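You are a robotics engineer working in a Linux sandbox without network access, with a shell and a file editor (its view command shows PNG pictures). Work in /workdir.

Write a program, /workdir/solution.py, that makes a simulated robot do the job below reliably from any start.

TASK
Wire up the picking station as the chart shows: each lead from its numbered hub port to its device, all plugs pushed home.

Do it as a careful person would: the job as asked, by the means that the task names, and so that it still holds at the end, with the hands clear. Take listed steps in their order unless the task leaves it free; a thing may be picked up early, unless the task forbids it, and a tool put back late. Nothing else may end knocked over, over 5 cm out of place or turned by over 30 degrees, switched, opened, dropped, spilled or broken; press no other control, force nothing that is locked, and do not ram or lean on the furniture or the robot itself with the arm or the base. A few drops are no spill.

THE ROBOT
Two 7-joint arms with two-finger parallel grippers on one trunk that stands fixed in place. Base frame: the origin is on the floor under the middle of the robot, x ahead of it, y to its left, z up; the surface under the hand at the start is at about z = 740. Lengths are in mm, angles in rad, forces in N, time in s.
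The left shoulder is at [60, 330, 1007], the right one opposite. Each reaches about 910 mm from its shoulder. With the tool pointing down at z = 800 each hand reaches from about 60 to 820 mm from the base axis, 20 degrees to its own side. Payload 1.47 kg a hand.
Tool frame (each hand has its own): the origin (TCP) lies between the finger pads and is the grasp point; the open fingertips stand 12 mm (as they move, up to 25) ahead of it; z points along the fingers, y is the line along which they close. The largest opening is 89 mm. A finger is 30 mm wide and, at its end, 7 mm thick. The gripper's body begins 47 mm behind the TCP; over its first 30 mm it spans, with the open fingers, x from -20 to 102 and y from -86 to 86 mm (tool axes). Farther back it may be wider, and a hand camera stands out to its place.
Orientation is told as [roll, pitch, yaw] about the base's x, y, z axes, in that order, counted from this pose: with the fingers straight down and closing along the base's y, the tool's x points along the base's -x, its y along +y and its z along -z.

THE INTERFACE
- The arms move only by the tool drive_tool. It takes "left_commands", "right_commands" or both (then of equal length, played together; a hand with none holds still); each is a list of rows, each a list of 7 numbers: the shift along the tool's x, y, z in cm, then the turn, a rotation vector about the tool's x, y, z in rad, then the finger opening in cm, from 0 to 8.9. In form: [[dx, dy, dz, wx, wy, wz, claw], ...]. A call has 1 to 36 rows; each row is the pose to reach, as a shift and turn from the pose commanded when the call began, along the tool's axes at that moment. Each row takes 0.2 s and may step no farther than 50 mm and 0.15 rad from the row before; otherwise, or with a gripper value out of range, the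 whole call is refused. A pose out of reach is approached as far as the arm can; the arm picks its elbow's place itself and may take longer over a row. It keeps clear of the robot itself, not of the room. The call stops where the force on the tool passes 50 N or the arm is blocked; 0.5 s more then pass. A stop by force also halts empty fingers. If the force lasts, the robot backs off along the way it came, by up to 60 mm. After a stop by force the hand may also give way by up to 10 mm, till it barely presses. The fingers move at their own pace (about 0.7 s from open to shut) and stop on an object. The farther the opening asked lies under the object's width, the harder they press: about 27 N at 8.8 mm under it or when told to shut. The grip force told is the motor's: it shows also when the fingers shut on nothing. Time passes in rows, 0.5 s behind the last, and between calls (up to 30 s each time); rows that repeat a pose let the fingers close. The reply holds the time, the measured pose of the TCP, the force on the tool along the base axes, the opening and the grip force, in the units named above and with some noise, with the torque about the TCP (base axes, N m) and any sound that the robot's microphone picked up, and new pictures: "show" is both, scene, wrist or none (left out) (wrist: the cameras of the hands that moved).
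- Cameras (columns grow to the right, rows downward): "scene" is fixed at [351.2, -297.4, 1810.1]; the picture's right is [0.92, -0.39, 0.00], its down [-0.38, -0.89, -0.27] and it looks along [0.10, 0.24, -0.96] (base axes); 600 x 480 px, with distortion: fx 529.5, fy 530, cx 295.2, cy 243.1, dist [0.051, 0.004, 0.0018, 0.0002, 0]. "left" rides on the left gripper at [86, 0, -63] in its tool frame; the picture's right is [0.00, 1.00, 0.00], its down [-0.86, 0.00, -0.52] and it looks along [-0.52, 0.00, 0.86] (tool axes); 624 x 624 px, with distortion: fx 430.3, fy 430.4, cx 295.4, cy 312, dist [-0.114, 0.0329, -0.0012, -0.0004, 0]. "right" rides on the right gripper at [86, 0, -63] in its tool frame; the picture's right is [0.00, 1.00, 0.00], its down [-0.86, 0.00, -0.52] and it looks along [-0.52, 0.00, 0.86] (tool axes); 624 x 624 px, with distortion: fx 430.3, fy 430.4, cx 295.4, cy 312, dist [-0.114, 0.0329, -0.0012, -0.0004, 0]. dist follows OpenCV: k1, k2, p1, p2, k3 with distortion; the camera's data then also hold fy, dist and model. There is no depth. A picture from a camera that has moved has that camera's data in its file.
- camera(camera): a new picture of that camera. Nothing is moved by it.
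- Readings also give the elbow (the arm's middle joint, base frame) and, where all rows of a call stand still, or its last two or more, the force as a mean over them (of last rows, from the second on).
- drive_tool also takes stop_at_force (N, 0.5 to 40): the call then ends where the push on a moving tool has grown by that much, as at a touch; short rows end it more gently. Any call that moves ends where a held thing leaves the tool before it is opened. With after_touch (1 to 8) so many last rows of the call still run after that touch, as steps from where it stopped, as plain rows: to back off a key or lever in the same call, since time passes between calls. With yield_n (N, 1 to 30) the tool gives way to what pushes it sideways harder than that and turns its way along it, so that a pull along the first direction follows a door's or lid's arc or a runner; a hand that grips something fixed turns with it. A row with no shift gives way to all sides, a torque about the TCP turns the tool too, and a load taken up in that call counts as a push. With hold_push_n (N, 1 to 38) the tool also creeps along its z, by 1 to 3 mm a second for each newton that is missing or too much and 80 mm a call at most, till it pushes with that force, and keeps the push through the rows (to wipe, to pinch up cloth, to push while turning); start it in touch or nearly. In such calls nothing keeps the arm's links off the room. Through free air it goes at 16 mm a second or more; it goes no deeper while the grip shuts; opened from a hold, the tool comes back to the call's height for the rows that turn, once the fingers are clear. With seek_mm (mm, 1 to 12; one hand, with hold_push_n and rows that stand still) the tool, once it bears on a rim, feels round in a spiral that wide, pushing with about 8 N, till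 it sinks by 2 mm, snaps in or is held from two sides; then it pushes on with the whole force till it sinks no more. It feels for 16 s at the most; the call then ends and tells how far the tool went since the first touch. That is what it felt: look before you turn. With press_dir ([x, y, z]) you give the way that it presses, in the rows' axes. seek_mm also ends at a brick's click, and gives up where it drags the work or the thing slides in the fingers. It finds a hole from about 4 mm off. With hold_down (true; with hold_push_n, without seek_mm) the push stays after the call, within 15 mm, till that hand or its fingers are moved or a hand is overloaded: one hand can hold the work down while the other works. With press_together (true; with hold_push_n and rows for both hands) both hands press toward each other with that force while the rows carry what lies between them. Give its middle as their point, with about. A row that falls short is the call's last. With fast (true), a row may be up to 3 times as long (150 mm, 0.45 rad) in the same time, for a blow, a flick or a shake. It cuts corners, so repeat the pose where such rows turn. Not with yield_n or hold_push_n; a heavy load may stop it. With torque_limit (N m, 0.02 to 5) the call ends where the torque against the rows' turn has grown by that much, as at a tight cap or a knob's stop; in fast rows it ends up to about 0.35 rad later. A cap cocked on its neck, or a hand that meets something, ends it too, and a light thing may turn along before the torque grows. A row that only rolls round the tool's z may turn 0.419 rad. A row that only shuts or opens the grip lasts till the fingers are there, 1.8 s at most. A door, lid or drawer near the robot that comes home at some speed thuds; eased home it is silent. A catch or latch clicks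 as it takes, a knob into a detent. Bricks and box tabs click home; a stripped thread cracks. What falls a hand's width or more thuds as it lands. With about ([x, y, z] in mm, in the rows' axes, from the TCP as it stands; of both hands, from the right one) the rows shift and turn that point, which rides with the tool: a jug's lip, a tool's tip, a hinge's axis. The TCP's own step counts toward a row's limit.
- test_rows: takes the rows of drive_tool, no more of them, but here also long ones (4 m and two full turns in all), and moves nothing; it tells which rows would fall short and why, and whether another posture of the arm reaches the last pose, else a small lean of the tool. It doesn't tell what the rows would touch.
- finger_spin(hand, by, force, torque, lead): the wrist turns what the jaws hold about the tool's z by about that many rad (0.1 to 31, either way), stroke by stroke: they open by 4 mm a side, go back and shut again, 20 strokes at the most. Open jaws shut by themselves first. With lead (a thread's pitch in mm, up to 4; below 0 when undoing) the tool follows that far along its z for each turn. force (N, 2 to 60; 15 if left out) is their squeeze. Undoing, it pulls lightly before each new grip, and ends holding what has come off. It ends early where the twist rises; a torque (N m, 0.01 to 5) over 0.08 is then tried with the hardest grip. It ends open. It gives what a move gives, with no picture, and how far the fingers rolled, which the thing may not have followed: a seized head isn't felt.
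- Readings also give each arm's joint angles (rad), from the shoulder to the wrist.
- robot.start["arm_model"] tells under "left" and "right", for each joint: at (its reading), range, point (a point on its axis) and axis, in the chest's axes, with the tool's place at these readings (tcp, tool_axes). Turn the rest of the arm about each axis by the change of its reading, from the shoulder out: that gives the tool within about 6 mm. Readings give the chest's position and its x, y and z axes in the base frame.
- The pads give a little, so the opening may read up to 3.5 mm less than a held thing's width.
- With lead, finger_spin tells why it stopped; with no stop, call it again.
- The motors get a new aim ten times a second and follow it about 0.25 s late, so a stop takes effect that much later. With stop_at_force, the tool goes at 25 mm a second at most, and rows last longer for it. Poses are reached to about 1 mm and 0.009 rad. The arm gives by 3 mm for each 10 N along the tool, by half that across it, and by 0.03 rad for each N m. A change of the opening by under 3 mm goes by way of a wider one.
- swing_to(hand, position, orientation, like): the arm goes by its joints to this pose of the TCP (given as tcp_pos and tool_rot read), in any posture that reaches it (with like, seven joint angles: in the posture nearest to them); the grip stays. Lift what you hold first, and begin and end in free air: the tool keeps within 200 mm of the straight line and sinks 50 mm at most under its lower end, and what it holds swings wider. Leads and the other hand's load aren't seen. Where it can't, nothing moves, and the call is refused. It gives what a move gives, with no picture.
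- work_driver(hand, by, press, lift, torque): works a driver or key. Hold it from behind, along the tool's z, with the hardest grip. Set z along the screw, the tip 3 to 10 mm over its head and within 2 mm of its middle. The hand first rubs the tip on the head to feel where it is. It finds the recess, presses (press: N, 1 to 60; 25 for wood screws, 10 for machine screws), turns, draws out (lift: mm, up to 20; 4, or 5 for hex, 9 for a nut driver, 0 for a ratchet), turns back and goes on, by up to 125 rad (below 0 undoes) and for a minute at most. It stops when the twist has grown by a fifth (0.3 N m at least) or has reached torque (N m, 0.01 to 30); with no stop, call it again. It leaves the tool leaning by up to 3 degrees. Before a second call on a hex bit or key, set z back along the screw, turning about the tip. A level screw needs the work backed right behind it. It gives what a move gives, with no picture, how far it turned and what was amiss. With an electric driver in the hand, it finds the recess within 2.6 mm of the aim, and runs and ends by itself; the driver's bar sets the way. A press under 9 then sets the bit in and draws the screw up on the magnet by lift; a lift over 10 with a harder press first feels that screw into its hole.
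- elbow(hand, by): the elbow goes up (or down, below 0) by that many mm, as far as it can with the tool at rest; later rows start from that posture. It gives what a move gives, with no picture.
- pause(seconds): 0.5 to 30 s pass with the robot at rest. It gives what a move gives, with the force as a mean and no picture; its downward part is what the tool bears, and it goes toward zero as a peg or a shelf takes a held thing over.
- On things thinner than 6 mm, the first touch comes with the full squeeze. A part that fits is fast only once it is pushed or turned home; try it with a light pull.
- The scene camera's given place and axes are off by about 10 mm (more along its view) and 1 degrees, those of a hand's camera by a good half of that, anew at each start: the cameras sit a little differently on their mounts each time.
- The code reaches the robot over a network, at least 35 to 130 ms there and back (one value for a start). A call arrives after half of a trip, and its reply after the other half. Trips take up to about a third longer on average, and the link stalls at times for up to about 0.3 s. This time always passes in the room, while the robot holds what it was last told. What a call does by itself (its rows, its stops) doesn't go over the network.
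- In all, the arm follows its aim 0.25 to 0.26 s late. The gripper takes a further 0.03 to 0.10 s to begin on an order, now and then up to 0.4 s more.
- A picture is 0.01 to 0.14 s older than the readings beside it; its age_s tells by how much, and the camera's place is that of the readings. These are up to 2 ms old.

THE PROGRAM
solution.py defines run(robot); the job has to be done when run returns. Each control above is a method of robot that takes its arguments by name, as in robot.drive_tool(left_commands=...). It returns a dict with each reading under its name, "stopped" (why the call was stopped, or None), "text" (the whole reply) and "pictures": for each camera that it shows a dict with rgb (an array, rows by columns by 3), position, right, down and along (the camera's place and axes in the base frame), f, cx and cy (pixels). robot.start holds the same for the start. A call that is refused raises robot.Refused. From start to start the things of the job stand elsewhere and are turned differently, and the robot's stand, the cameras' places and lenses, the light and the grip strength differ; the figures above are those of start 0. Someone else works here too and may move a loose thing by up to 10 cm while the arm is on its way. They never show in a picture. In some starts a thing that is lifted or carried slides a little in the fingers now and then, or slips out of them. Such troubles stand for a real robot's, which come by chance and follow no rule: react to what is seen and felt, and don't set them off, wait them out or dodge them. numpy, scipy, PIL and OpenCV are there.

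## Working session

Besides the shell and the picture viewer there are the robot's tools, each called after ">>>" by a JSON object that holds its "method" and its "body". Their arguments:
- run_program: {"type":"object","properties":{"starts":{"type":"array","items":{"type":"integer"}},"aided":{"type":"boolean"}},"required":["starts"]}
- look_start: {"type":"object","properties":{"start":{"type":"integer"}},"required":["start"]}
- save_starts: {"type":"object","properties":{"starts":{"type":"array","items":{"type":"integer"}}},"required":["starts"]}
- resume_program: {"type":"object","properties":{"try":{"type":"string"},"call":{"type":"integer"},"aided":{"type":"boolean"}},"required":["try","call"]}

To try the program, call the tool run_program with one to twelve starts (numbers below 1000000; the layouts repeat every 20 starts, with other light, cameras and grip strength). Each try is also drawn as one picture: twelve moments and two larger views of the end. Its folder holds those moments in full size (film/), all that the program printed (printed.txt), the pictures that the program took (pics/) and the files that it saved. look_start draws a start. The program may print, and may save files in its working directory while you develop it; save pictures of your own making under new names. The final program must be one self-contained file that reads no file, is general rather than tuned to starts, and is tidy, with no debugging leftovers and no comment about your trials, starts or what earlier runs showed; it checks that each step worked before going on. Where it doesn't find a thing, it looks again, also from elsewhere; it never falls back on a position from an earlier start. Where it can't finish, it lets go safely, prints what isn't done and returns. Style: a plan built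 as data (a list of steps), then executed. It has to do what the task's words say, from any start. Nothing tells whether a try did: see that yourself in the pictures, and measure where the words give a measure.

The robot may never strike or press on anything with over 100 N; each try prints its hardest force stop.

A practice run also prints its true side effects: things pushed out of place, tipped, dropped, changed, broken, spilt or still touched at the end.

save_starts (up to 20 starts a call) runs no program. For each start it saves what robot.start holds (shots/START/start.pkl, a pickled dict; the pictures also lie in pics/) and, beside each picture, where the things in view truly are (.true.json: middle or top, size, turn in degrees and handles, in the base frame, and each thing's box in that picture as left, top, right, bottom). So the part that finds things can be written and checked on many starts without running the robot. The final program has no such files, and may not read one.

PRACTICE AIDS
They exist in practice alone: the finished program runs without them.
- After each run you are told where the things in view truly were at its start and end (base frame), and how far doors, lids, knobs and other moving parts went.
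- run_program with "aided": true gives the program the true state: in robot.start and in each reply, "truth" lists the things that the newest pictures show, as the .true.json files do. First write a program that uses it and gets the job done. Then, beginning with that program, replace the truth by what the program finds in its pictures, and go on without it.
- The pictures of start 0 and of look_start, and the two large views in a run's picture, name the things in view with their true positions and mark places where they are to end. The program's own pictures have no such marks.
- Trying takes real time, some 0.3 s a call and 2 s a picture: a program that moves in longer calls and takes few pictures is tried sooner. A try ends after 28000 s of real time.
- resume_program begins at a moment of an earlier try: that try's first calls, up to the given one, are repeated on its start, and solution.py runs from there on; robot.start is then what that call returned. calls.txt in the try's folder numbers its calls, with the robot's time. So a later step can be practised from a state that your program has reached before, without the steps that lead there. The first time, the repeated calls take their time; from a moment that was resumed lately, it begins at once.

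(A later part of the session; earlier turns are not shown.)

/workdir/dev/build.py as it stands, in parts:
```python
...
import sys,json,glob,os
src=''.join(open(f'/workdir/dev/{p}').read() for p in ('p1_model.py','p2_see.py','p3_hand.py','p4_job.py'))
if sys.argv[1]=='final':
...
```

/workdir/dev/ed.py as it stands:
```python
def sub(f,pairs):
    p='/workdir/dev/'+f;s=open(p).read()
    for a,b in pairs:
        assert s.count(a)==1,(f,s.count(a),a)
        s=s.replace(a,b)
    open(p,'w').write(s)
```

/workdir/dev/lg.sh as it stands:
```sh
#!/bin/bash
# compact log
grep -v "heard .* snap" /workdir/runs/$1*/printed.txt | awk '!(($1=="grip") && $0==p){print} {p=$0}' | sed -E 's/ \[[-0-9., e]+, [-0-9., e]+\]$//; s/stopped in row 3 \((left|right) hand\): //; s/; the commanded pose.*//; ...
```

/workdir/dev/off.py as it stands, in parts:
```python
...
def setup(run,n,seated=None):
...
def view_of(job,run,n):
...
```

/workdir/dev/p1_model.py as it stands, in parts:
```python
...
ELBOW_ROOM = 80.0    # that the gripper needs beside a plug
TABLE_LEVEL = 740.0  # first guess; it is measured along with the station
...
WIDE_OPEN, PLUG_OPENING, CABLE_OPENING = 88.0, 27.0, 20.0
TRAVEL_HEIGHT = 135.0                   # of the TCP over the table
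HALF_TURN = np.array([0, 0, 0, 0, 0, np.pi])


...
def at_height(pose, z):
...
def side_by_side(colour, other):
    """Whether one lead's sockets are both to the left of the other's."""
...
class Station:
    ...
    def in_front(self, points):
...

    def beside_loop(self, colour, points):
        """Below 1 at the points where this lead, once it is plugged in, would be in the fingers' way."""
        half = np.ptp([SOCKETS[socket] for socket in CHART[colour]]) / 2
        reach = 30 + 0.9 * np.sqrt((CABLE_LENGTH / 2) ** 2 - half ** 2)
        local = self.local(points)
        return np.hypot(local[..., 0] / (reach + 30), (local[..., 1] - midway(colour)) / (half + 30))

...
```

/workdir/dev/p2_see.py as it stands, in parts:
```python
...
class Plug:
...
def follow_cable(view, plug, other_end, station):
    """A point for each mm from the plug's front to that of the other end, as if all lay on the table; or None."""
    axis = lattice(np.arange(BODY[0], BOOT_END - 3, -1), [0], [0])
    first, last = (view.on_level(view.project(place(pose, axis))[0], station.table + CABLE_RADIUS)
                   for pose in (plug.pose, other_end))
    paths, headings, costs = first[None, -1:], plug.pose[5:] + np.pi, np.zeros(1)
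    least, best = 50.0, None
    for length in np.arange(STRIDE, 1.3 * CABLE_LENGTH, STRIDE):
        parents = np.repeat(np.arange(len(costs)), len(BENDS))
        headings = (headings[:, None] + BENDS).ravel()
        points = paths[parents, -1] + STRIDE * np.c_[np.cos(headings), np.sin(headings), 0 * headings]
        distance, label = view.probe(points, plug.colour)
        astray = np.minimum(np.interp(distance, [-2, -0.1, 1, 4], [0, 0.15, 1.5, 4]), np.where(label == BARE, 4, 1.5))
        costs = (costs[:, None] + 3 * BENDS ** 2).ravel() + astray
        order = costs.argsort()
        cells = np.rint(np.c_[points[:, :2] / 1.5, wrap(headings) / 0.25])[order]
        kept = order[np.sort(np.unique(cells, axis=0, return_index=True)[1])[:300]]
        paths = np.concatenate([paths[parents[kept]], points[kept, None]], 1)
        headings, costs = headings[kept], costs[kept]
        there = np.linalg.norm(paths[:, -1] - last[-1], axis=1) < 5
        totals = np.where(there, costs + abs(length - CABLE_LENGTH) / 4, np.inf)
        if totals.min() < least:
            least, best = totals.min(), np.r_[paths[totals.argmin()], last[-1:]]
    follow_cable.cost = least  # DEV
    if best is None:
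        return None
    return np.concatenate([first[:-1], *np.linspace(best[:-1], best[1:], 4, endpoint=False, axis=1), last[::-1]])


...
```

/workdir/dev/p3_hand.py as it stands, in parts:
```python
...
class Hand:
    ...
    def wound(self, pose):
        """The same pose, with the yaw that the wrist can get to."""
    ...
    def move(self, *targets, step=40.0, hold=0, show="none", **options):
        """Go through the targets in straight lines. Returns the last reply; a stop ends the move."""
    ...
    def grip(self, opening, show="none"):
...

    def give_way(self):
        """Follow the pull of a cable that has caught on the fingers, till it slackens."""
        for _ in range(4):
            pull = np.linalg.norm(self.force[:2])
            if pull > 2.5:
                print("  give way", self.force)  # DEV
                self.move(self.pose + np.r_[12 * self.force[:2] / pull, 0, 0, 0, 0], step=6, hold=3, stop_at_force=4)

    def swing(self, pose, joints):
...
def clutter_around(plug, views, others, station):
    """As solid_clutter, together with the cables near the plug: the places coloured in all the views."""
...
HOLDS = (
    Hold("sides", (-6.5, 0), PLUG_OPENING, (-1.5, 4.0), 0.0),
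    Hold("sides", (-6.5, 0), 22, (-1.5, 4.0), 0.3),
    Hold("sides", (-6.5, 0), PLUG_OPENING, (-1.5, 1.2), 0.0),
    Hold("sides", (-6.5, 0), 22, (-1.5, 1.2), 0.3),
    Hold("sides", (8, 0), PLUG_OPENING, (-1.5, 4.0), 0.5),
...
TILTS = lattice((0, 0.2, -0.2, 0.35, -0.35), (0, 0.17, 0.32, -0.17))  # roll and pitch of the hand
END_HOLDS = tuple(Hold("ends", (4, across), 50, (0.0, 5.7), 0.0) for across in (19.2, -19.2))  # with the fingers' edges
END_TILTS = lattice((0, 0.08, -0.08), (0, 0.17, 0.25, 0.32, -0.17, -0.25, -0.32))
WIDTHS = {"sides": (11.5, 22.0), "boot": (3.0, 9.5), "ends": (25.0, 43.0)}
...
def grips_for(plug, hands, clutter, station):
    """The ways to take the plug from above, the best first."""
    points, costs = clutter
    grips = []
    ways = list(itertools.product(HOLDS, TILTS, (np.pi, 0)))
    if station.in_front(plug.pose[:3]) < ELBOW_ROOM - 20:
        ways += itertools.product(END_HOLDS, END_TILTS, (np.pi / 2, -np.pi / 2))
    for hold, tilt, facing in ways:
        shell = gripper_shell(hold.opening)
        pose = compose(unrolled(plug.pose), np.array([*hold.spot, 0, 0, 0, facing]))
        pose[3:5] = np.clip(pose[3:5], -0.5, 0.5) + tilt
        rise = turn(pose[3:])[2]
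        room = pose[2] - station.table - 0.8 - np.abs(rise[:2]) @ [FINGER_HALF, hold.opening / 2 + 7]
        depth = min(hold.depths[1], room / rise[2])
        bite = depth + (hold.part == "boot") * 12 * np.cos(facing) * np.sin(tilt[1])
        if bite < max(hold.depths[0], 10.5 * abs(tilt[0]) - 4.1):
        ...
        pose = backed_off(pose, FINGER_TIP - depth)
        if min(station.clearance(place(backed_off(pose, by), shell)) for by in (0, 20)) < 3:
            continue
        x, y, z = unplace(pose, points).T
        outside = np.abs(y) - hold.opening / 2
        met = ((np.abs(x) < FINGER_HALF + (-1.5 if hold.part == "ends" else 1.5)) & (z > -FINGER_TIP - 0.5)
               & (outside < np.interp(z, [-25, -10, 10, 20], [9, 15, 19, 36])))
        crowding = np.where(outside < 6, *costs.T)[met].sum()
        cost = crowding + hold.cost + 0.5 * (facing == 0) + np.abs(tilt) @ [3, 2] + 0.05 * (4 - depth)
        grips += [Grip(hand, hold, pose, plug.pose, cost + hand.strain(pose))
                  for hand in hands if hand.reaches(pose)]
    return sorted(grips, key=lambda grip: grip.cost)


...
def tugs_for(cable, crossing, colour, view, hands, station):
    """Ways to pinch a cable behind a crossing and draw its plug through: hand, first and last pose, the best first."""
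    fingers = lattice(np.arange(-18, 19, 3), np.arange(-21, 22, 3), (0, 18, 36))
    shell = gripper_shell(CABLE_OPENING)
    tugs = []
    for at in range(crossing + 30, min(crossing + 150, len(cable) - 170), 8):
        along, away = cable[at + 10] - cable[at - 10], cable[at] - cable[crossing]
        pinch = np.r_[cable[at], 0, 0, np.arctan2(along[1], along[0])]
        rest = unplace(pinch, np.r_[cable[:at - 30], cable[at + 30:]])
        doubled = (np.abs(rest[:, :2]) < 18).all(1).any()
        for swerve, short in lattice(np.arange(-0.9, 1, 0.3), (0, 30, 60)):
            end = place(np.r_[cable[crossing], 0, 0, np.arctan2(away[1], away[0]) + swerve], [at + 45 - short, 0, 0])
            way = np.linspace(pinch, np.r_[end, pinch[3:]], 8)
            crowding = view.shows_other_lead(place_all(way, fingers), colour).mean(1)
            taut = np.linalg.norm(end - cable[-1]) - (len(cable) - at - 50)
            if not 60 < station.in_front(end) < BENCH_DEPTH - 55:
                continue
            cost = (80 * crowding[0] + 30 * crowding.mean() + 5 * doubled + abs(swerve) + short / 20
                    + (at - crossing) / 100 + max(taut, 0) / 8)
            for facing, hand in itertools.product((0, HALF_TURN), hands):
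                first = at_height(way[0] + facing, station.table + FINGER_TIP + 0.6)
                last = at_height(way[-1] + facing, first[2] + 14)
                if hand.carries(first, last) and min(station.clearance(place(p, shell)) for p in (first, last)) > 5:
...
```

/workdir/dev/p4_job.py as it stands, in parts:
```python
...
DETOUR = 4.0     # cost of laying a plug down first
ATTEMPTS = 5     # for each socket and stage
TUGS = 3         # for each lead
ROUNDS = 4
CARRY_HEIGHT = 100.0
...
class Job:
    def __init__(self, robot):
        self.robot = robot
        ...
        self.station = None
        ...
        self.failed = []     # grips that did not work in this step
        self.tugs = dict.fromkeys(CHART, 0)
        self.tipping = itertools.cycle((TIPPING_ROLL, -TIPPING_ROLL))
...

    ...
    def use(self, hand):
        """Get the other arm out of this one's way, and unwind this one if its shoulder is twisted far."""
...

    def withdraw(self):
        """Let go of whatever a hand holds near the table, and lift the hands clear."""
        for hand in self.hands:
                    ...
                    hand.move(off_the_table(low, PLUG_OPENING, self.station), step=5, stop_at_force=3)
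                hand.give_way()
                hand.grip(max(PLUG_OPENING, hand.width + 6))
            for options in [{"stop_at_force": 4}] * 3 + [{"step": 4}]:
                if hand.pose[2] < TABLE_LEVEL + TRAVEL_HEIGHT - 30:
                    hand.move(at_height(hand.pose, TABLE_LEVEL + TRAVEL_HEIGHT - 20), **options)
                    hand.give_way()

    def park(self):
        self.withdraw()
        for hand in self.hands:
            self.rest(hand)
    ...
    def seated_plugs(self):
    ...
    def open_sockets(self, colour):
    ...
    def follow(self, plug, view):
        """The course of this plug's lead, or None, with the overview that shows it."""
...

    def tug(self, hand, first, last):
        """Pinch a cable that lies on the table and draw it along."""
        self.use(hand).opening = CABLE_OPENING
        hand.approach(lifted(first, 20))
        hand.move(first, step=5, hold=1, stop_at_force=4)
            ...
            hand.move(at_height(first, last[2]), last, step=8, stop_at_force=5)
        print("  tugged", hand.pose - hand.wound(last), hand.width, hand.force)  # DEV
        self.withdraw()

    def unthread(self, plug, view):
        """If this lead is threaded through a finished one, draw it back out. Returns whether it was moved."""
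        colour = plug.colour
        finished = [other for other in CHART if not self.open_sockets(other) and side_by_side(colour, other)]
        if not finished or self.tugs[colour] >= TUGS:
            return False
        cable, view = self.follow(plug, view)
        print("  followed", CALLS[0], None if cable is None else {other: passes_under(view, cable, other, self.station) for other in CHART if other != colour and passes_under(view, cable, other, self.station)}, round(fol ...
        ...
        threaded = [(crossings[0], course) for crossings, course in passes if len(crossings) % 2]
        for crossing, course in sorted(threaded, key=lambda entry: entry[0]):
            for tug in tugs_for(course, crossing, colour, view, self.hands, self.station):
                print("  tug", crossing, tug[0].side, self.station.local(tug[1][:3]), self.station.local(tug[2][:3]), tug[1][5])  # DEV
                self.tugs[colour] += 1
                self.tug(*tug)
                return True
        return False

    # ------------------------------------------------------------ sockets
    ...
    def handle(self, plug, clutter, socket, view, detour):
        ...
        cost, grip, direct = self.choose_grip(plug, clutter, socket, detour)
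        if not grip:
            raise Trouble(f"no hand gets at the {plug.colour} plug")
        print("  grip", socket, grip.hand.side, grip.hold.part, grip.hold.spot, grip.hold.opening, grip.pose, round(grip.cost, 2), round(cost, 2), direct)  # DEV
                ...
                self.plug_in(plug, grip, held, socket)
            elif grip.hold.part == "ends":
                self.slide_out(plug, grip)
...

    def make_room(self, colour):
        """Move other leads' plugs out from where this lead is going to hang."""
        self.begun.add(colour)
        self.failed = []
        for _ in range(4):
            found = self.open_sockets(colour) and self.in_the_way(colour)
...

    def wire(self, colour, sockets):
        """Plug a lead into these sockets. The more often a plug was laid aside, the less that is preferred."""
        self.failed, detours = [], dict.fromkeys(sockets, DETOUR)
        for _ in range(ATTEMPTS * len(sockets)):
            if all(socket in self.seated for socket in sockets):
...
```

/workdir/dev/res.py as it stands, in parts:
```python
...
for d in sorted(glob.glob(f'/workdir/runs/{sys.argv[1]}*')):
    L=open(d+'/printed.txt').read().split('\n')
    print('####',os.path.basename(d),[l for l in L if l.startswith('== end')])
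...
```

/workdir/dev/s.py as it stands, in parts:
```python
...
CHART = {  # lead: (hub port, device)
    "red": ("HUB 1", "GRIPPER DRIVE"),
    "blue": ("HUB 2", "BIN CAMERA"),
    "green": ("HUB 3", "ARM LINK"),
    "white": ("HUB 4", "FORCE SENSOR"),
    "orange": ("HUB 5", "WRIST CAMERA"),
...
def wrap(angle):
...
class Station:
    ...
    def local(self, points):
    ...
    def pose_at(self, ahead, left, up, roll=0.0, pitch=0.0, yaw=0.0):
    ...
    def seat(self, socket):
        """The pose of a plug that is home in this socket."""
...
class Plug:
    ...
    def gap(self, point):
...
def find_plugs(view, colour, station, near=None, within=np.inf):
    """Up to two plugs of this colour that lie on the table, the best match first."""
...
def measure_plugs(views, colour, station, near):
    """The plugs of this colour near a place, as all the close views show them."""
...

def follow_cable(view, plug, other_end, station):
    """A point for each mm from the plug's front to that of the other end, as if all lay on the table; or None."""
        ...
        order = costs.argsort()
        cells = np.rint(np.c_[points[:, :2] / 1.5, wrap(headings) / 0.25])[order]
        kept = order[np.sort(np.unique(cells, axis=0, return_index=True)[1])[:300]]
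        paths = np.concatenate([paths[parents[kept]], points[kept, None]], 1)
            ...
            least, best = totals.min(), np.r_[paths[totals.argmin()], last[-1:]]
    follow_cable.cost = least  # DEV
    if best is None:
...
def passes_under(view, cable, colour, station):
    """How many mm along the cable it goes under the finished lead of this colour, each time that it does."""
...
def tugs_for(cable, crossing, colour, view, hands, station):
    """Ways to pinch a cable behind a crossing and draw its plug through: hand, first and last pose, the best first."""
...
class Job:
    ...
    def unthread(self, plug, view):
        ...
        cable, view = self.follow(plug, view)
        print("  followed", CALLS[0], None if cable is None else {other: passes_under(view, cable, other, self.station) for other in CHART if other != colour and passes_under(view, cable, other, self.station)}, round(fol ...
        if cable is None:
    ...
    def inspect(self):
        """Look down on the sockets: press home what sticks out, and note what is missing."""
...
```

```bash
cd /workdir/dev; cat > w13.py <<'EOF'
from off import *
import s, inspect, re, time
base=inspect.getsource(s.follow_cable)
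new=base.replace("def follow_cable","def follow2").replace("follow_cable.cost","follow2.cost").replace(
"""        cells = np.rint(np.c_[points[:, :2] / 1.5, wrap(headings) / 0.25])[order]
        kept = order[np.sort(np.unique(cells, axis=0, return_index=True)[1])[:300]]""",
"""        cells = np.rint(np.c_[points[:, :2] / 2, wrap(headings) / 0.3])[order] @ [1e6, 100, 1]
        kept = order[np.sort(np.unique(cells, return_index=True)[1])[:2000]]""")
exec(new)
COL={c[:2]:c for c in CHART}
cases=[]
for d in sorted(glob.glob('../runs/0*')):
    run=os.path.basename(d)
    if not (run[:3] in ('017','019','020','023')): continue
    seated={};last=None;sock=None
    for l in open(d+'/printed.txt'):
        if l.startswith('=='): seated={}
        m=re.match(r'  overview #(\d+) (\w\w)\[',l)
        if m: last=(int(m.group(1)),COL[m.group(2)])
        m=re.match(r'  grip (.*) (left|right) ',l)
        if m: sock=m.group(1)
        if re.match(r'  (pushed|sought) .*snap',l): seated[sock]=[c for c in CHART if sock in CHART[c]][0]
        if l.startswith('  followed') and last: cases.append((run,*last,dict(seated)))
print(len(cases));ims=[];names=[];T=[0,0]
for run,n,col,seated in cases:
    try: job=setup(run,n,seated);v=view_of(job,run,n)
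    except Exception as e: print(run,n,e);continue
    P=find_plugs(v,col,job.station)
    if not P: continue
    ends=[job.station.seat(k) for k in CHART[col] if k in job.seated]+[p.pose for p in P[1:]]
    if not ends: continue
    out=[]
    for i,f in enumerate((follow_cable,follow2)):
        t=time.time();c=f(v,P[0],ends[0],job.station);T[i]+=time.time()-t
        out.append((None if c is None else len(c)-82,round(f.cost,1),None if c is None else {o:passes_under(v,c,o,job.station) for o in CHART if o!=col and passes_under(v,c,o,job.station)}))
    a,b=out
    if (a[0] is None)!=(b[0] is None) or (a[0] and (abs(a[0]-b[0])>25 or {k:len(x) for k,x in a[2].items()}!={k:len(x) for k,x in b[2].items()})): print(run,n,col,a,b)
print(T)
EOF
python3 w13.py
```

```text
300
017_start66 263 blue (None, 50.0, None) (407, np.float64(32.3), {'red': [239]})
017_start66 281 blue (None, 50.0, None) (427, np.float64(41.1), {'red': [243]})
017_start66 303 blue (None, 50.0, None) (387, np.float64(34.3), {})
017_start66 416 blue (303, np.float64(28.0), {}) (375, np.float64(27.4), {'red': [210]})
017_start66 456 green (None, 50.0, None) (375, np.float64(37.2), {})
017_start66 474 green (None, 50.0, None) (391, np.float64(24.1), {})
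017_start66 719 blue (371, np.float64(18.5), {'red': [196]}) (363, np.float64(20.8), {'red': [195, 213]})
017_start66 810 blue (371, np.float64(19.2), {'red': [196]}) (363, np.float64(21.8), {'red': [195, 215]})
017_start72 263 blue (None, 50.0, None) (371, np.float64(21.4), {})
017_start72 316 green (279, np.float64(35.5), {}) (379, np.float64(19.8), {'white': [180, 309], 'orange': [232]})
017_start72 341 green (None, 50.0, None) (371, np.float64(15.8), {})
017_start72 364 green (227, np.float64(42.4), {}) (375, np.float64(16.3), {})
017_start72 377 green (231, np.float64(42.1), {}) (379, np.float64(17.3), {})
017_start72 390 green (231, np.float64(42.0), {}) (379, np.float64(17.0), {})
017_start72 409 green (239, np.float64(41.5), {}) (375, np.float64(15.8), {})
017_start72 433 green (243, np.float64(42.7), {}) (375, np.float64(19.5), {})
017_start72 455 green (247, np.float64(40.8), {}) (375, np.float64(18.0), {})
017_start73 442 yellow (399, np.float64(43.9), {'white': [216, 376], 'orange': [133, 351]}) (399, np.float64(44.2), {'white': [125, 164, 283], 'orange': [142, 368]})
017_start79 347 white (223, np.float64(49.1), {'yellow': [98]}) (347, np.float64(32.4), {'yellow': [98, 228]})
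017_start79 356 white (None, 50.0, None) (359, np.float64(31.5), {'yellow': [97, 235, 254]})
017_start79 631 white (None, 50.0, None) (391, np.float64(40.2), {})
019_start86 290 blue (None, 50.0, None) (415, np.float64(34.2), {'red': [239]})
019_start86 334 green (None, 50.0, None) (391, np.float64(19.7), {})
020_start103 212 blue (None, 50.0, None) (371, np.float64(18.4), {})
020_start107 241 green (None, 50.0, None) (371, np.float64(25.3), {})
023_start105 270 red (411, np.float64(24.7), {'blue': [149, 184, 204]}) (375, np.float64(19.9), {'blue': [178]})
023_start105 287 red (391, np.float64(20.7), {'blue': [171, 190, 220]}) (375, np.float64(19.1), {'blue': [151, 180]})
023_start105 292 red (391, np.float64(20.7), {'blue': [172, 190, 220]}) (367, np.float64(20.0), {'blue': [159]})
023_start105 514 red (239, np.float64(39.6), {}) (347, np.float64(27.7), {'blue': [225, 257, 294]})
023_start109 159 red (None, 50.0, None) (367, np.float64(32.6), {})
023_start109 173 red (None, 50.0, None) (371, np.float64(28.8), {})
023_start111 216 blue (None, 50.0, None) (383, np.float64(14.5), {})
023_start112 184 red (463, np.float64(41.0), {'blue': [277, 409]}) (383, np.float64(20.1), {'blue': [131, 264]})
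023_start112 215 blue (None, 50.0, None) (323, np.float64(29.1), {})
023_start112 235 green (None, 50.0, None) (383, np.float64(21.6), {'white': [183, 320], 'orange': [243]})
023_start112 246 green (None, 50.0, None) (391, np.float64(21.9), {'white': [148, 286], 'orange': [227], 'yellow': [223]})
023_start112 259 green (None, 50.0, None) (391, np.float64(21.4), {'white': [148, 287], 'orange': [226]})
023_start112 272 green (219, np.float64(49.9), {}) (391, np.float64(21.4), {'white': [148, 291], 'orange': [228]})
023_start112 287 green (275, np.float64(36.6), {}) (387, np.float64(19.9), {'white': [156, 297], 'orange': [241]})
023_start112 470 blue (None, 50.0, None) (375, np.float64(36.9), {'green': [339]})
023_start112 593 green (399, np.float64(25.4), {'red': [3], 'blue': [38], 'orange': [157]}) (379, np.float64(17.7), {'red': [3], 'blue': [38]})
023_start112 719 orange (307, np.float64(33.2), {'green': [278], 'white': [250]}) (351, np.float64(26.0), {'green': [288], 'white': [249]})
[71.59082221984863, 142.68522548675537]
```

```bash
cd /workdir/dev; python3 - <<'EOF'
from ed import sub
sub('p2_see.py',[("""        cells = np.rint(np.c_[points[:, :2] / 1.5, wrap(headings) / 0.25])[order]
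        kept = order[np.sort(np.unique(cells, axis=0, return_index=True)[1])[:300]]""",
"""        cells = np.rint(np.c_[points[:, :2] / 2, wrap(headings) / 0.3])[order] @ [1e6, 100, 1]
        kept = order[np.sort(np.unique(cells, return_index=True)[1])[:2000]]"""),
("least, best = 50.0, None","least, best = 45.0, None")])
EOF
cat > w11.py <<'EOF'
from off import *
run='023_start112';n=309
job=setup(run,n,{'ARM LINK':'green'});v=view_of(job,run,n)
plug=Plug('green',job.station.pose_at(-59,149.6,6.5,yaw=np.radians(73)),0.1)
c=follow_cable(v,plug,job.station.seat('ARM LINK'),job.station);print(follow_cable.cost,len(c))
X={o:passes_under(v,c,o,job.station) for o in CHART if o!='green'};print(X)
T=tugs_for(c,X['orange'][0],'green',v,job.hands,job.station);print(len(T))
if T: print(job.station.local(T[0][1][:3]),job.station.local(T[0][2][:3]))
EOF
python3 w11.py; python3 build.py dev; python3 w11.py;  bash lg.sh 023_start112 170 | grep -v "^ gripped\|calibration\|^station\|swing\|^ close\|^ overview" | awk '/followed 312/{f=1} f' | head -70
```

```text
32.18856055065805 517
{'red': [], 'blue': [], 'white': [], 'orange': [186], 'yellow': []}
0
32.81261810635512 517
{'red': [], 'blue': [], 'white': [], 'orange': [237], 'yellow': []}
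179
[-88.59  35.94  25.6 ] [-111.81  317.52   39.6 ]
 followed 312 {'orange': [185]} 31.8
 grip HUB 3 left sides (8, 0) 27.0 [483.72 62.97 771.67 0.2 -0.17 -1.88] 3.88 9.38 False
 lay aside at [-148.96 69.51 6.5 ] 1.265746947772924 0
green lead: the left hand did not get to [398.36 -19.4 797.65 0. -0.17 -1.88]: stopped in row 7 (left hand): the force on the tool changed by as much as was asked
 give way [3. 0.8 0.6]
 followed 329 {'red': [40], 'blue': [325]} 34.4
 grip HUB 3 right sides (-6.5, 0) 22 [478.47 31.23 770. 0.2 0. -2.06] 17.22 18.79 True
green lead: the right hand did not get to [505.65 -76.88 840.17 0. 0. 3.14]: stopped in row 10 (right hand): the force on the tool changed by as much as was asked
 followed 350 {'red': [46], 'blue': [66]} 28.6
 grip HUB 3 left sides (-6.5, 0) 22 [473.85 20.78 771.12 0.35 0.03 -2.27] 9.13 11.37 True
green lead: the left hand did not get to [504.45 -76.88 840.17 0. 0. 3.14]: stopped in row 10 (left hand): the force on the tool changed by as much as was asked
 followed 368 {'red': [46], 'blue': [57]} 28.0
 grip HUB 3 left sides (-6.5, 0) 27.0 [476.21 11.45 769.55 -0.2 0. 0.76] 37.17 39.0 True
 heard 378 pop
green lead: the left hand did not get to [507.5 -76.88 840.17 0. -0. -0. ]: stopped in row 8 (left hand): the force on the tool changed by as much as was asked
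 followed 398 {'blue': [47]} 24.5
 grip HUB 3 left sides (-6.5, 0) 22 [478.49 8.33 770.47 0. 0. 0.74] 56.63 59.67 True
 heard 408 pop
green lead: the left hand did not get to [505.71 -76.88 840.17 0. -0. -0. ]: stopped in row 12 (left hand): the force on the tool changed by as much as was asked
== inspect () call 415 t 1027.0
 inspect {'BIN CAMERA': None, 'GRIPPER DRIVE': np.float64(0.25), 'ARM LINK': np.float64(2.75)} 416
 pressed again BIN CAMERA False [-0.47 0.59 -0.47 -0. -0. -0.01] [ 0. -0.01 0.09]
 pressed again ARM LINK True [ 3.21 0.19 0.73 -0. -0.01 0. ] [-1.6 0.4 1. ]
 inspect {'HUB 1': None, 'HUB 2': np.float64(6.0)} 435
 pressed again HUB 1 False [ 0.92 0.29 -0.27 -0. 0. -0. ] [ 0.03 0. -0.11]
 pressed again HUB 2 True [ 4.96 0.29 -0.17 0.01 -0.02 0. ] [-1.2 0.6 -0.5]
 inspect {'HUB 6': np.float64(-0.5), 'HUB 5': np.float64(0.0), 'HUB 4': np.float64(-0.25)} 451
 inspect {'SIGNAL LAMP': np.float64(-1.25), 'FORCE SENSOR': np.float64(-0.75), 'WRIST CAMERA': np.float64(-1.25)} 452
== wire ('blue', ('BIN CAMERA',)) call 452 t 1103.1
 followed 457 {'green': [341]} 17.8
 grip BIN CAMERA left boot (-31, 0) 12 [502.69 235.4 787.75 -0.35 0.33 0.42] 9.07 13.07 False
 ! 465 ['stopped in row 2 (left hand): the held thing left the tool
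blue lead: the fingers shut to 0 mm, not on the plug's boot
 followed 474 {'green': [336]} 15.8
 grip BIN CAMERA left boot (-31, 0) 12 [502.07 231.05 787.53 -0.35 0.33 0.36] 10.95 16.36 False
blue lead: the fingers shut to 0 mm, not on the plug's boot
 followed 489 {'green': [341]} 16.7
 grip BIN CAMERA left boot (-31, 0) 12 [499.71 232.35 784.96 -0.2 0.29 0.24] 8.22 14.56 False
blue lead: the fingers shut to 0 mm, not on the plug's boot
 followed 505 {'green': [340]} 16.6
 grip BIN CAMERA left sides (-6.5, 0) 22 [512.61 234.84 777.93 0. 0.07 -3.01] 62.31 63.64 True
 pushed [-8.99 -0.31 -1.28 -0. -0.01 0. ] [-1.1 0.2 0.3] None True
 sought [ 0.31 0.19 4.02 -0.01 -0.06 0. ] [-8.87 -0.49 0.89] snap it sank and bears again, or is held from two sides
== make_room ('red',) call 519 t 1243.3
 room #520 gr[-61.2, 107.1]h36m0.13 gr[-74.3, 102.2]h15m0.46
 grip HUB 3 left sides (8, 0) 27.0 [487.61 16.46 769.55 -0.2 0. 0.62] 17.86 17.86 False
green lead: the fingers did not get down beside the plug
 room #531 gr[-60.1, 106.9]h37m0.11
 grip HUB 3 left sides (8, 0) 27.0 [487.91 15.55 769.55 -0.2 0. 0.64] 19.54 21.04 False
green lead: the fingers did not get down beside the plug
 room #542 gr[-59.0, 104.7]h32m0.14
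 grip HUB 3 left sides (8, 0) 27.0 [491.62 13.64 770.22 -0.2 0.05 0.55] 12.4 15.16 False
 lay aside at [-167.58 74.69 6.5 ] 0.5528114499873388 0
green lead: the left hand did not get to [383.68 -20.47 794.33 0. -0. 0.55]: stopped in row 6 (left hand): the force on the tool changed by as much as was asked
 give way [4.2 1.2 0.8]
 heard 556 pop
 room #559 gr[-70.4, 102.1]h38m0.12
 grip HUB 3 right sides (17, 0) 23 [481.02 8.65 769.42 0. 0.32 -2.49] 15.85 15.85 False
 lay aside at [-180.38 42.59 6.5 ] 0.652691871057689 0
green lead: the right hand did not get to [371.62 -50.89 796.5 0. 0.33 -2.49]: stopped in row 10 (right hand): the force on the tool changed by as much as was asked
 give way [ 2.7 1.9 -1.7]
== wire ('red', ('HUB 1', 'GRIPPER DRIVE')) call 577 t 1392.4
 followed 581 {'blue': [173, 364], 'green': [82]} 15.7
 grip HUB 1 left sides (-6.5, 0) 27.0 [510.99 49.62 775.52 0. 0.1 3.09] 2.22 3.86 True
 pushed [-0.5 -0. 0.53 -0.01 -0. 0. ] [-0.7 -0.6 0.6] snap True
== make_room ('green',) call 591 t 1421.5
 room #592 
== wire ('green', ('HUB 3', 'ARM LINK')) call 592 t 1423.0
 followed 598 {'blue': [40], 'orange': [156]} 25.7
 tug 156 left [-136.1 11.54 25.6 ] [-222.94 193.37 39.6 ] 2.056143727421351
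```

```bash
cd /workdir/dev; python3 - <<'EOF'
from ed import sub
sub('p1_model.py',[("""TRAVEL_HEIGHT = 135.0                   # of the TCP over the table
""","""TRAVEL_HEIGHT = 135.0                   # of the TCP over the table
ABOVE_LEADS = 240.0                     # the same, where no lead that is plugged in reaches the fingers
"""),
("""    def beside_loop(""","""    def corners(self, pose):
        \"\"\"Whether a plug lies so near the face that the gripper has little room.\"\"\"
        return self.in_front(pose[:3]) < ELBOW_ROOM - 20

    def beside_loop(""")])
sub('p3_hand.py',[("""        for _ in range(4):
            pull = np.linalg.norm(self.force[:2])
            if pull > 2.5:
                print("  give way", self.force)  # DEV
                self.move(self.pose + np.r_[12 * self.force[:2] / pull, 0, 0, 0, 0], step=6, hold=3, stop_at_force=4)
""","""        for _ in range(3):
            pull = np.linalg.norm(self.force[:2])
            if pull > 2.5:
                print("  give way", self.force)  # DEV
                self.move(self.pose + np.r_[by * self.force[:2] / pull, 0, 0, 0, 0], step=6, hold=3, stop_at_force=4)

    def rise(self, height):
        \"\"\"Lift the empty hand gently. If a cable clings to the fingers, give it slack and rise out of its reach.\"\"\"
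        for options in [{"stop_at_force": 4}] * 6 + [{"step": 2}]:
            target = at_height(self.pose, TABLE_LEVEL + height)
            if self.pose[2] > target[2] - 10 or not self.move(target, hold=2, **options)["stopped"]:
                return
            print("  clings", self.pose, self.force)  # DEV
            self.give_way(30)
            height = ABOVE_LEADS
"""),
("def give_way(self):","def give_way(self, by):"),
("""    ways = list(itertools.product(HOLDS, TILTS, (np.pi, 0)))
    if station.in_front(plug.pose[:3]) < ELBOW_ROOM - 20:
        ways += itertools.product(END_HOLDS, END_TILTS, (np.pi / 2, -np.pi / 2))
""","""    ways = [*itertools.product(HOLDS, TILTS, (np.pi, 0)),
            *itertools.product(END_HOLDS, END_TILTS, (np.pi / 2, -np.pi / 2))]
"""),
("""        cost = crowding + hold.cost + 0.5 * (facing == 0) + np.abs(tilt) @ [3, 2] + 0.05 * (4 - depth)
""","""        cost = crowding + hold.cost + 0.5 * (facing == 0) + np.abs(tilt) @ [3, 2] + 0.05 * (4 - depth)
        cost += 3.5 * (hold.part == "ends" and not station.corners(plug.pose))
"""),
("""            cost = (80 * crowding[0] + 30 * crowding.mean() + 5 * doubled + abs(swerve) + short / 20
                    + (at - crossing) / 100 + max(taut, 0) / 8)
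""","""            drawn = cable[crossing] + (end - cable[crossing]) * (45 - short) / (at + 45 - short)
            cost = (80 * crowding[0] + 30 * crowding.mean() + 5 * doubled + abs(swerve) + short / 20
                    + (at - crossing) / 100 + max(taut, 0) / 8 + max(ELBOW_ROOM - station.in_front(drawn), 0) / 20)
""")])
sub('p4_job.py',[("""    def withdraw(self):
""","""    def withdraw(self, height=TRAVEL_HEIGHT - 20):
"""),
("""                hand.give_way()
                hand.grip(max(PLUG_OPENING, hand.width + 6))
            for options in [{"stop_at_force": 4}] * 3 + [{"step": 4}]:
                if hand.pose[2] < TABLE_LEVEL + TRAVEL_HEIGHT - 30:
                    hand.move(at_height(hand.pose, TABLE_LEVEL + TRAVEL_HEIGHT - 20), **options)
                    hand.give_way()

    def park(self):
        self.withdraw()
""","""                hand.give_way(12)
                hand.grip(max(PLUG_OPENING, hand.width + 6))
            hand.rise(height)

    def park(self):
        self.withdraw(ABOVE_LEADS)
"""),
("""TUGS = 3         # for each lead
""","""TUGS = 3         # for each step
CROWDED, HOPELESS = 14.0, 80.0  # costs of a grip
"""),
("self.tugs = dict.fromkeys(CHART, 0)","self.tugs = 0        # in this step"),
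("""    def tug(self, hand, first, last):
        \"\"\"Pinch a cable that lies on the table and draw it along.\"\"\"
        self.use(hand).opening = CABLE_OPENING
""","""    def tug(self, colour, cable, crossing, view):
        \"\"\"Pinch a cable and draw its plug back past the crossing. Returns whether there was a way to do it.\"\"\"
        tugs = tugs_for(cable, crossing, colour, view, self.hands, self.station)
        if not tugs or self.tugs >= TUGS:
            return False
        self.tugs += 1
        hand, first, last = tugs[0]
        print("  tug", crossing, hand.side, self.station.local(first[:3]), self.station.local(last[:3]), first[5])  # DEV
        self.use(hand).opening = CABLE_OPENING
"""),
("""        print("  tugged", hand.pose - hand.wound(last), hand.width, hand.force)  # DEV
        self.withdraw()
""","""        print("  tugged", hand.pose - hand.wound(last), hand.width, hand.force)  # DEV
        self.withdraw(ABOVE_LEADS)
        return True

    def draw_out(self, plug, view):
        \"\"\"Draw a plug that the fingers do not get at into the open by its cable. Returns whether that was tried.\"\"\"
        cable, view = self.follow(plug, view)
        print("  draw out", cable is not None)  # DEV
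        return cable is not None and self.tug(plug.colour, cable, 45, view)
"""),
("""        finished = [other for other in CHART if not self.open_sockets(other) and side_by_side(colour, other)]
        if not finished or self.tugs[colour] >= TUGS:
            return False
""","""        finished = [other for other in CHART if not self.open_sockets(other) and (
            side_by_side(colour, other) or self.failed and self.station.beside_loop(other, plug.pose[:3]) < 0.85)]
        if not finished:
            return False
"""),
("""        for crossing, course in sorted(threaded, key=lambda entry: entry[0]):
            for tug in tugs_for(course, crossing, colour, view, self.hands, self.station):
                print("  tug", crossing, tug[0].side, self.station.local(tug[1][:3]), self.station.local(tug[2][:3]), tug[1][5])  # DEV
                self.tugs[colour] += 1
                self.tug(*tug)
                return True
        return False
""","""        threaded.sort(key=lambda entry: entry[0])
        return any(self.tug(colour, course, crossing, view) for crossing, course in threaded)
"""),
("""        if not grip:
            raise Trouble""","""        if (not grip or grip.cost > CROWDED) and self.draw_out(plug, view):
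            return False
        if not grip or grip.cost > HOPELESS:
            raise Trouble"""),
("""            elif grip.hold.part == "ends":""","""            elif grip.hold.part == "ends" and self.station.corners(plug.pose):"""),
("""        self.begun.add(colour)
        self.failed = []
""","""        self.begun.add(colour)
        self.failed, self.tugs = [], 0
"""),
("""        self.failed, detours = [], dict.fromkeys(sockets, DETOUR)
""","""        self.failed, self.tugs = [], 0
        detours = dict.fromkeys(sockets, DETOUR)
"""),
])
EOF
python3 build.py dev; cat > w14.py <<'EOF'
from off import *
import re
COL={c[:2]:c for c in CHART}
def examine(run,n,colour,local,seated=None):
    job=setup(run,n,seated);views=[view_of(job,run,k) for k in (n-2,n-1,n)]
    near=job.station.pose_at(*local,6.5)
    fits=[f for c in CHART for f in measure_plugs(views,c,job.station,near)]
    own=[f for f in fits if f.colour==colour and f.gap(near)<45]
    for plug in own:
        others=[f for f in fits if f.gap(plug.pose)>12 or f.colour not in (colour,'white')]
        cl=clutter_around(plug,views,others+job.seated_plugs(),job.station)
        G=grips_for(plug,job.hands,cl,job.station)
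        print(run,n,job.station.local(plug.pose[:3]),[(p,[(g.hold.spot,g.pose[3:5].round(2).tolist(),round(g.cost,1)) for g in G if g.hold.part==p][:1]) for p in WIDTHS])
examine('023_start105',182,'red',(-95,270))
examine('023_start112',168,'red',(-78,285))
examine('023_start112',238,'green',(-240,-115))
EOF
python3 w14.py
```

```text
023_start105 182 [-88.59 269.89   6.5 ] [('sides', [((17, 0), [0.0, 0.17], np.float64(29.1))]), ('boot', [((-31, 0), [-0.2, 0.32], np.float64(241.5))]), ('ends', [((4, 19.2), [0.0, 0.0], np.float64(4.6))])]
023_start105 182 [-110.46  272.17    6.5 ] [('sides', [((17, 0), [-0.2, -0.17], np.float64(123.3))]), ('boot', [((-31, 0), [-0.2, 0.0], np.float64(31.5))]), ('ends', [((4, -19.2), [0.0, 0.0], np.float64(4.4))])]
023_start112 168 [-83.55 277.87   8.29] [('sides', [((17, 0), [-0.2, -0.14], np.float64(75.3))]), ('boot', [((-31, 0), [0.35, 0.46], np.float64(82.8))]), ('ends', [((4, -19.2), [0.14, 0.0], np.float64(4.8))])]
023_start112 168 [-70.3  291.68   6.5 ] [('sides', [((-6.5, 0), [0.0, 0.32], np.float64(412.0))]), ('boot', [((-31, 0), [0.0, -0.17], np.float64(25.7))]), ('ends', [((4, 19.2), [0.0, 0.0], np.float64(4.7))])]
023_start112 238 [-239.57 -126.27    6.5 ] [('sides', [((17, 0), [-0.2, 0.17], np.float64(24.4))]), ('boot', [((-31, 0), [-0.2, 0.32], np.float64(72.9))]), ('ends', [((4, 19.2), [0.0, -0.32], np.float64(5.1))])]
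023_start112 238 [-242.75 -101.18    6.5 ] [('sides', [((-6.5, 0), [0.2, -0.17], np.float64(62.9))]), ('boot', [((-31, 0), [0.0, 0.17], np.float64(2.6))]), ('ends', [((4, -19.2), [0.0, 0.0], np.float64(4.0))])]
```

```bash
cd /workdir/dev; cat > exp2.py <<'EOF'
def experiment(job):
    job.hands[0].opening = 27
    job.park()
EOF
EXP=exp2.py python3 build.py dev 0 023_start105 457
```

```text
/workdir/runs/023_start105 ['make_room', ['red']]
```

>>> {"method": "resume_program", "body": {"try": "023_start105", "call": 476}}

```text
start 105: the program ran to its end; ended at 1095 s after 4 calls; force stops 0; side effects: none; picture: runs/025_start105/film.png
truly, at the start (base frame, mm): blue lead middle [365.0, 232.0, 743.0]; blue plug middle [318.0, 119.0, 746.0], turned 169.0 degrees; blue plug middle [361.0, 114.0, 746.0], turned 172.0 degrees; red lead middle [417.0, 298.0, 743.0]; red plug middle [435.0, 179.0, 747.0], turned -162.0 degrees; red plug middle [454.0, 186.0, 746.0], turned -170.0 degrees; green lead middle [323.0, 16.0, 742.0]; green plug middle [313.0, -105.0, 746.0], turned -178.0 degrees; green plug middle [344.0, -104.0, 746.0], turned 174.0 degrees; orange lead middle [422.0, -56.0, 742.0]; orange plug middle [460.0, 59.0, 746.0], turned -29.0 degrees; orange plug middle [498.0, 37.0, 746.0], turned -29.0 degrees; white lead middle [346.0, -362.0, 742.0]; white plug middle [293.0, -250.0, 746.0], turned 15.0 degrees; white plug middle [335.0, -239.0, 746.0], turned 15.0 degrees; yellow lead middle [505.0, -426.0, 742.0]
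truly, at the end (base frame, mm): blue lead middle [387.0, 272.0, 753.0]; blue plug middle [390.0, 154.0, 747.0], turned -119.0 degrees; blue plug middle [530.0, 335.0, 785.0], turned -89.0 degrees; red lead middle [393.0, 238.0, 746.0]; red plug middle [487.0, 185.0, 746.0], turned -141.0 degrees; red plug middle [319.0, 133.0, 746.0], turned -161.0 degrees; green lead middle [421.0, 81.0, 765.0]; green plug middle [531.0, 156.0, 786.0], turned -93.0 degrees; orange lead middle [417.0, -187.0, 762.0]; orange plug middle [530.0, -254.0, 785.0], turned -91.0 degrees; white lead middle [436.0, -209.0, 769.0]; white plug middle [533.0, -345.0, 785.0], turned -90.0 degrees; yellow lead middle [438.0, -300.0, 763.0]; yellow plug middle [531.0, -435.0, 785.0], turned -90.0 degrees
  clings [404.5  148.1  881.1    0.     0.18   2.56] [ 2.7 -1.1 -1.6]
  give way [ 2.7 -1.1 -1.6]
== end () call 461 t 1095.1
Not done: the red lead is not plugged into HUB 1
Not done: the red lead is not plugged into GRIPPER DRIVE
Not done: the blue lead is not plugged into HUB 2
```

```bash
cd /workdir/dev; python3 build.py dev 0 023_start105 178
```

```text
/workdir/runs/023_start105 ['wire', ['red', ['HUB 1', 'GRIPPER DRIVE']]]
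```

>>> {"method": "resume_program", "body": {"try": "023_start105", "call": 178}}

```text
start 105: the program ran to its end; ended at 811 s after 155 calls; force stops 0; side effects: none; picture: runs/026_start105/film.png
truly, at the start (base frame, mm): blue lead middle [365.0, 232.0, 743.0]; blue plug middle [318.0, 119.0, 746.0], turned 169.0 degrees; blue plug middle [361.0, 114.0, 746.0], turned 172.0 degrees; red lead middle [417.0, 298.0, 743.0]; red plug middle [435.0, 179.0, 747.0], turned -162.0 degrees; red plug middle [454.0, 186.0, 746.0], turned -170.0 degrees; green lead middle [323.0, 16.0, 742.0]; green plug middle [313.0, -105.0, 746.0], turned -178.0 degrees; green plug middle [344.0, -104.0, 746.0], turned 174.0 degrees; orange lead middle [422.0, -56.0, 742.0]; orange plug middle [460.0, 59.0, 746.0], turned -29.0 degrees; orange plug middle [498.0, 37.0, 746.0], turned -29.0 degrees; white lead middle [346.0, -362.0, 742.0]; white plug middle [293.0, -250.0, 746.0], turned 15.0 degrees; white plug middle [335.0, -239.0, 746.0], turned 15.0 degrees; yellow lead middle [505.0, -426.0, 742.0]
truly, at the end (base frame, mm): blue lead middle [463.0, 175.0, 775.0]; blue plug middle [530.0, 19.0, 785.0], turned -90.0 degrees; blue plug middle [530.0, 335.0, 785.0], turned -89.0 degrees; red lead middle [474.0, 177.0, 773.0]; red plug middle [531.0, 65.0, 785.0], turned -91.0 degrees; red plug middle [531.0, 245.0, 785.0], turned -89.0 degrees; green lead middle [421.0, 62.0, 764.0]; green plug middle [532.0, -27.0, 785.0], turned -90.0 degrees; green plug middle [532.0, 155.0, 785.0], turned -90.0 degrees; orange lead middle [417.0, -187.0, 762.0]; orange plug middle [531.0, -119.0, 785.0], turned -90.0 degrees; orange plug middle [530.0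, -254.0, 785.0], turned -91.0 degrees; white lead middle [436.0, -209.0, 769.0]; white plug middle [533.0, -73.0, 785.0], turned -90.0 degrees; white plug middle [533.0, -345.0, 785.0], turned -90.0 degrees; yellow lead middle [438.0, -300.0, 763.0]
6.5, 0) 27.0 [326.25 125.07 767.25   0.     0.     1.6 ] 0.87 2.5 True
  gripped [ 0.65 -0.67  0.05 -0.    0.    0.  ] 17.2 [ 0.25  0.02 -0.13]
   heard 263 snap
  pushed [-2.81  0.28  0.4  -0.01 -0.01 -0.  ] [-4.2  2.4  3.5] snap True
== make_room ('green',) call 265 t 621.9
  room #266 
== wire ('green', ('HUB 3', 'ARM LINK')) call 266 t 623.6
  overview #269 gr[-201.0, -51.7, 6.5]r0.00p0.00h-99m0.17 gr[-232.5, -52.1, 6.5]r0.00p0.00h-91m0.17
  close #272 gr[-200.2, -52.5, 6.5]r0.00p0.00h-96m0.13 gr[-231.9, -52.9, 6.5]r0.00p0.00h-89m0.14
  followed 272 {} 14.5
  grip ARM LINK left sides (-6.5, 0) 22 [350.52 -96.74 768.63   0.2    0.     1.47] 2.57 4.0 True
  gripped [-0.22  0.64  0.37 -0.01 -0.   -0.  ] 18.4 [-0.04 -0.06  0.18]
  squared 18.4
  lay aside at [-180.22  -32.47    6.5 ] 4.612535422161913 0
  overview #287 gr[-179.3, -31.9, 6.5]r0.00p0.00h-98m0.20 gr[-232.5, -51.8, 6.5]r0.00p0.00h-91m0.21
  close #290 gr[-178.4, -33.2, 6.5]r0.00p0.00h-95m0.11 gr[-232.0, -53.0, 6.5]r0.00p0.00h-89m0.14
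  followed 290 {} 14.5
  grip ARM LINK left sides (-6.5, 0) 27.0 [367.7  -76.96 767.25   0.     0.     1.48] 1.45 2.87 True
  gripped [ 0.8   0.56 -0.25  0.    0.    0.  ] 16.9 [0.06 0.1  0.01]
  pushed [-13.85  -1.55  -0.4   -0.    -0.01  -0.01] [-1.8 -0.7 -0.8] None True
   heard 301 snap
  sought [-0.35  0.45  1.1   0.01 -0.04 -0.  ] [-8.23  0.04  1.08] snap stopped in row 3 (left hand): it sank and bears again, or is held from two sides; the commanded pose is now the measured one
  overview #305 gr[-230.4, -50.5, 6.5]r0.00p0.00h-103m0.22
  close #308 gr[-230.0, -51.8, 6.5]r0.00p0.00h-99m0.12
  followed 310 {} 13.5
  grip HUB 3 right sides (-6.5, 0) 27.0 [316.6  -95.53 767.25   0.     0.     1.41] 0.91 2.52 True
  gripped [-0.8   0.13 -0.15  0.    0.    0.  ] 17.6 [-0.18 -0.14  0.29]
   heard 323 snap
  pushed [-0.61  0.84  0.3   0.01 -0.01  0.01] [-1.9  0.2 -0.1] snap True
== inspect () call 325 t 787.0
  inspect {'BIN CAMERA': np.float64(1.5), 'GRIPPER DRIVE': np.float64(1.25), 'ARM LINK': np.float64(1.5)} 327
  inspect {'HUB 1': np.float64(0.5), 'HUB 2': np.float64(0.75), 'HUB 3': np.float64(0.75)} 328
  inspect {'HUB 6': np.float64(-0.5), 'HUB 5': np.float64(-0.5), 'HUB 4': np.float64(-0.25)} 330
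  inspect {'SIGNAL LAMP': np.float64(-0.75), 'FORCE SENSOR': np.float64(-0.5), 'WRIST CAMERA': np.float64(-1.0)} 331
== inspect () call 331 t 805.7
== inspect () call 331 t 805.7
== inspect () call 331 t 805.7
== park () call 331 t 805.7
== end () call 333 t 811.4
```

```bash
cd /workdir/dev; bash lg.sh 026 170 | grep -v "^ gripped\|swing"; python3 build.py dev 0 023_start112 231
```

```text
== wire ('red', ('HUB 1', 'GRIPPER DRIVE')) call 178 t 424.8
 overview #179 re[-109.8, 270.8]h-85m0.20 re[-88.5, 268.9]h-61m0.20
 close #182 re[-88.7, 269.7]h-60m0.15 re[-110.5, 272.0]h-84m0.17
 followed 182 {'blue': [129, 337]} 16.2
 grip GRIPPER DRIVE left ends (4, 19.2) 50 [475.67 225.12 765.55 0. 0. 0.51] 4.59 8.59 False
 lay aside at [-88.75 349.75 6.5 ] 5.227309839360117 0
 overview #197 re[-63.4, 345.9]h-48m0.10 re[-63.5, 308.2]h-51m0.11
 close #200 re[-63.8, 346.7]h-48m0.12 re[-63.7, 308.9]h-51m0.13
 followed 200 {'blue': [72, 344]} 17.9
 grip GRIPPER DRIVE left sides (-6.5, 0) 22 [474.89 303.91 769.71 0. 0.17 2.31] 2.66 4.0 True
 pushed [-1.06 0.82 0.3 -0. -0.01 -0. ] [-2.9 -0.2 1.4] snap True
 overview #214 re[-43.5, 301.2]h-30m0.34
 overview #215 re[-40.0, 299.5]h-30m0.25
 close #218 re[-40.2, 300.2]h-29m0.41
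 followed 218 {'blue': [120, 317]} 19.4
 draw out True
 tug 45 left [-160.69 354.94 25.6 ] [-169.59 477.34 39.6 ] 2.989494167152669
 pinched [ 1.45 0.88 2.65 -0. -0.01 0. ] 4.2 [0.06 0.85 2.66]
 ! 224 ['stopped in row 11 (left hand): the held thing left the tool
 tugged [ 4.69 -66.11 0.95 -0. 0. 0. ] 5.2 [-0.3 0.4 0.3]
 overview #228 re[-44.0, 333.2]h-31m0.11
 close #231 re[-44.1, 333.9]h-31m0.18
 followed 231 {'blue': [112, 287]} 17.1
 grip HUB 1 right sides (-6.5, 0) 22 [493.66 282.7 769.58 0.2 0. -0.54] 11.63 13.43 True
 pushed [-0.48 1.28 -0.25 -0. 0.01 0. ] [-1.2 0.3 -1.4] snap True
== make_room ('blue',) call 246 t 573.4
 room #249 gr[-234.5, -55.3]h-91m0.14 gr[-202.8, -54.2]h-99m0.15
== wire ('blue', ('HUB 2', 'BIN CAMERA')) call 249 t 582.1
 overview #250 bl[-219.3, 168.1]h-91m0.15
 close #253 bl[-219.2, 169.0]h-88m0.13
 followed 253 {} 24.5
 grip HUB 2 left sides (-6.5, 0) 27.0 [326.25 125.07 767.25 0. 0. 1.6 ] 0.87 2.5 True
 pushed [-2.81 0.28 0.4 -0.01 -0.01 -0. ] [-4.2 2.4 3.5] snap True
== make_room ('green',) call 265 t 621.9
 room #266 
== wire ('green', ('HUB 3', 'ARM LINK')) call 266 t 623.6
 overview #269 gr[-201.0, -51.7]h-99m0.17 gr[-232.5, -52.1]h-91m0.17
 close #272 gr[-200.2, -52.5]h-96m0.13 gr[-231.9, -52.9]h-89m0.14
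 followed 272 {} 14.5
 grip ARM LINK left sides (-6.5, 0) 22 [350.52 -96.74 768.63 0.2 0. 1.47] 2.57 4.0 True
 squared 18.4
 lay aside at [-180.22 -32.47 6.5 ] 4.612535422161913 0
 overview #287 gr[-179.3, -31.9]h-98m0.20 gr[-232.5, -51.8]h-91m0.21
 close #290 gr[-178.4, -33.2]h-95m0.11 gr[-232.0, -53.0]h-89m0.14
 followed 290 {} 14.5
 grip ARM LINK left sides (-6.5, 0) 27.0 [367.7 -76.96 767.25 0. 0. 1.48] 1.45 2.87 True
 pushed [-13.85 -1.55 -0.4 -0. -0.01 -0.01] [-1.8 -0.7 -0.8] None True
 sought [-0.35 0.45 1.1 0.01 -0.04 -0. ] [-8.23 0.04 1.08] snap it sank and bears again, or is held from two sides
 overview #305 gr[-230.4, -50.5]h-103m0.22
 close #308 gr[-230.0, -51.8]h-99m0.12
 followed 310 {} 13.5
 grip HUB 3 right sides (-6.5, 0) 27.0 [316.6 -95.53 767.25 0. 0. 1.41] 0.91 2.52 True
 pushed [-0.61 0.84 0.3 0.01 -0.01 0.01] [-1.9 0.2 -0.1] snap True
== inspect () call 325 t 787.0
 inspect {'BIN CAMERA': np.float64(1.5), 'GRIPPER DRIVE': np.float64(1.25), 'ARM LINK': np.float64(1.5)} 327
 inspect {'HUB 1': np.float64(0.5), 'HUB 2': np.float64(0.75), 'HUB 3': np.float64(0.75)} 328
 inspect {'HUB 6': np.float64(-0.5), 'HUB 5': np.float64(-0.5), 'HUB 4': np.float64(-0.25)} 330
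 inspect {'SIGNAL LAMP': np.float64(-0.75), 'FORCE SENSOR': np.float64(-0.5), 'WRIST CAMERA': np.float64(-1.0)} 331
== inspect () call 331 t 805.7
== inspect () call 331 t 805.7
== inspect () call 331 t 805.7
== park () call 331 t 805.7
== end () call 333 t 811.4
/workdir/runs/023_start112 ['wire', ['green', ['HUB 3', 'ARM LINK']]]
```

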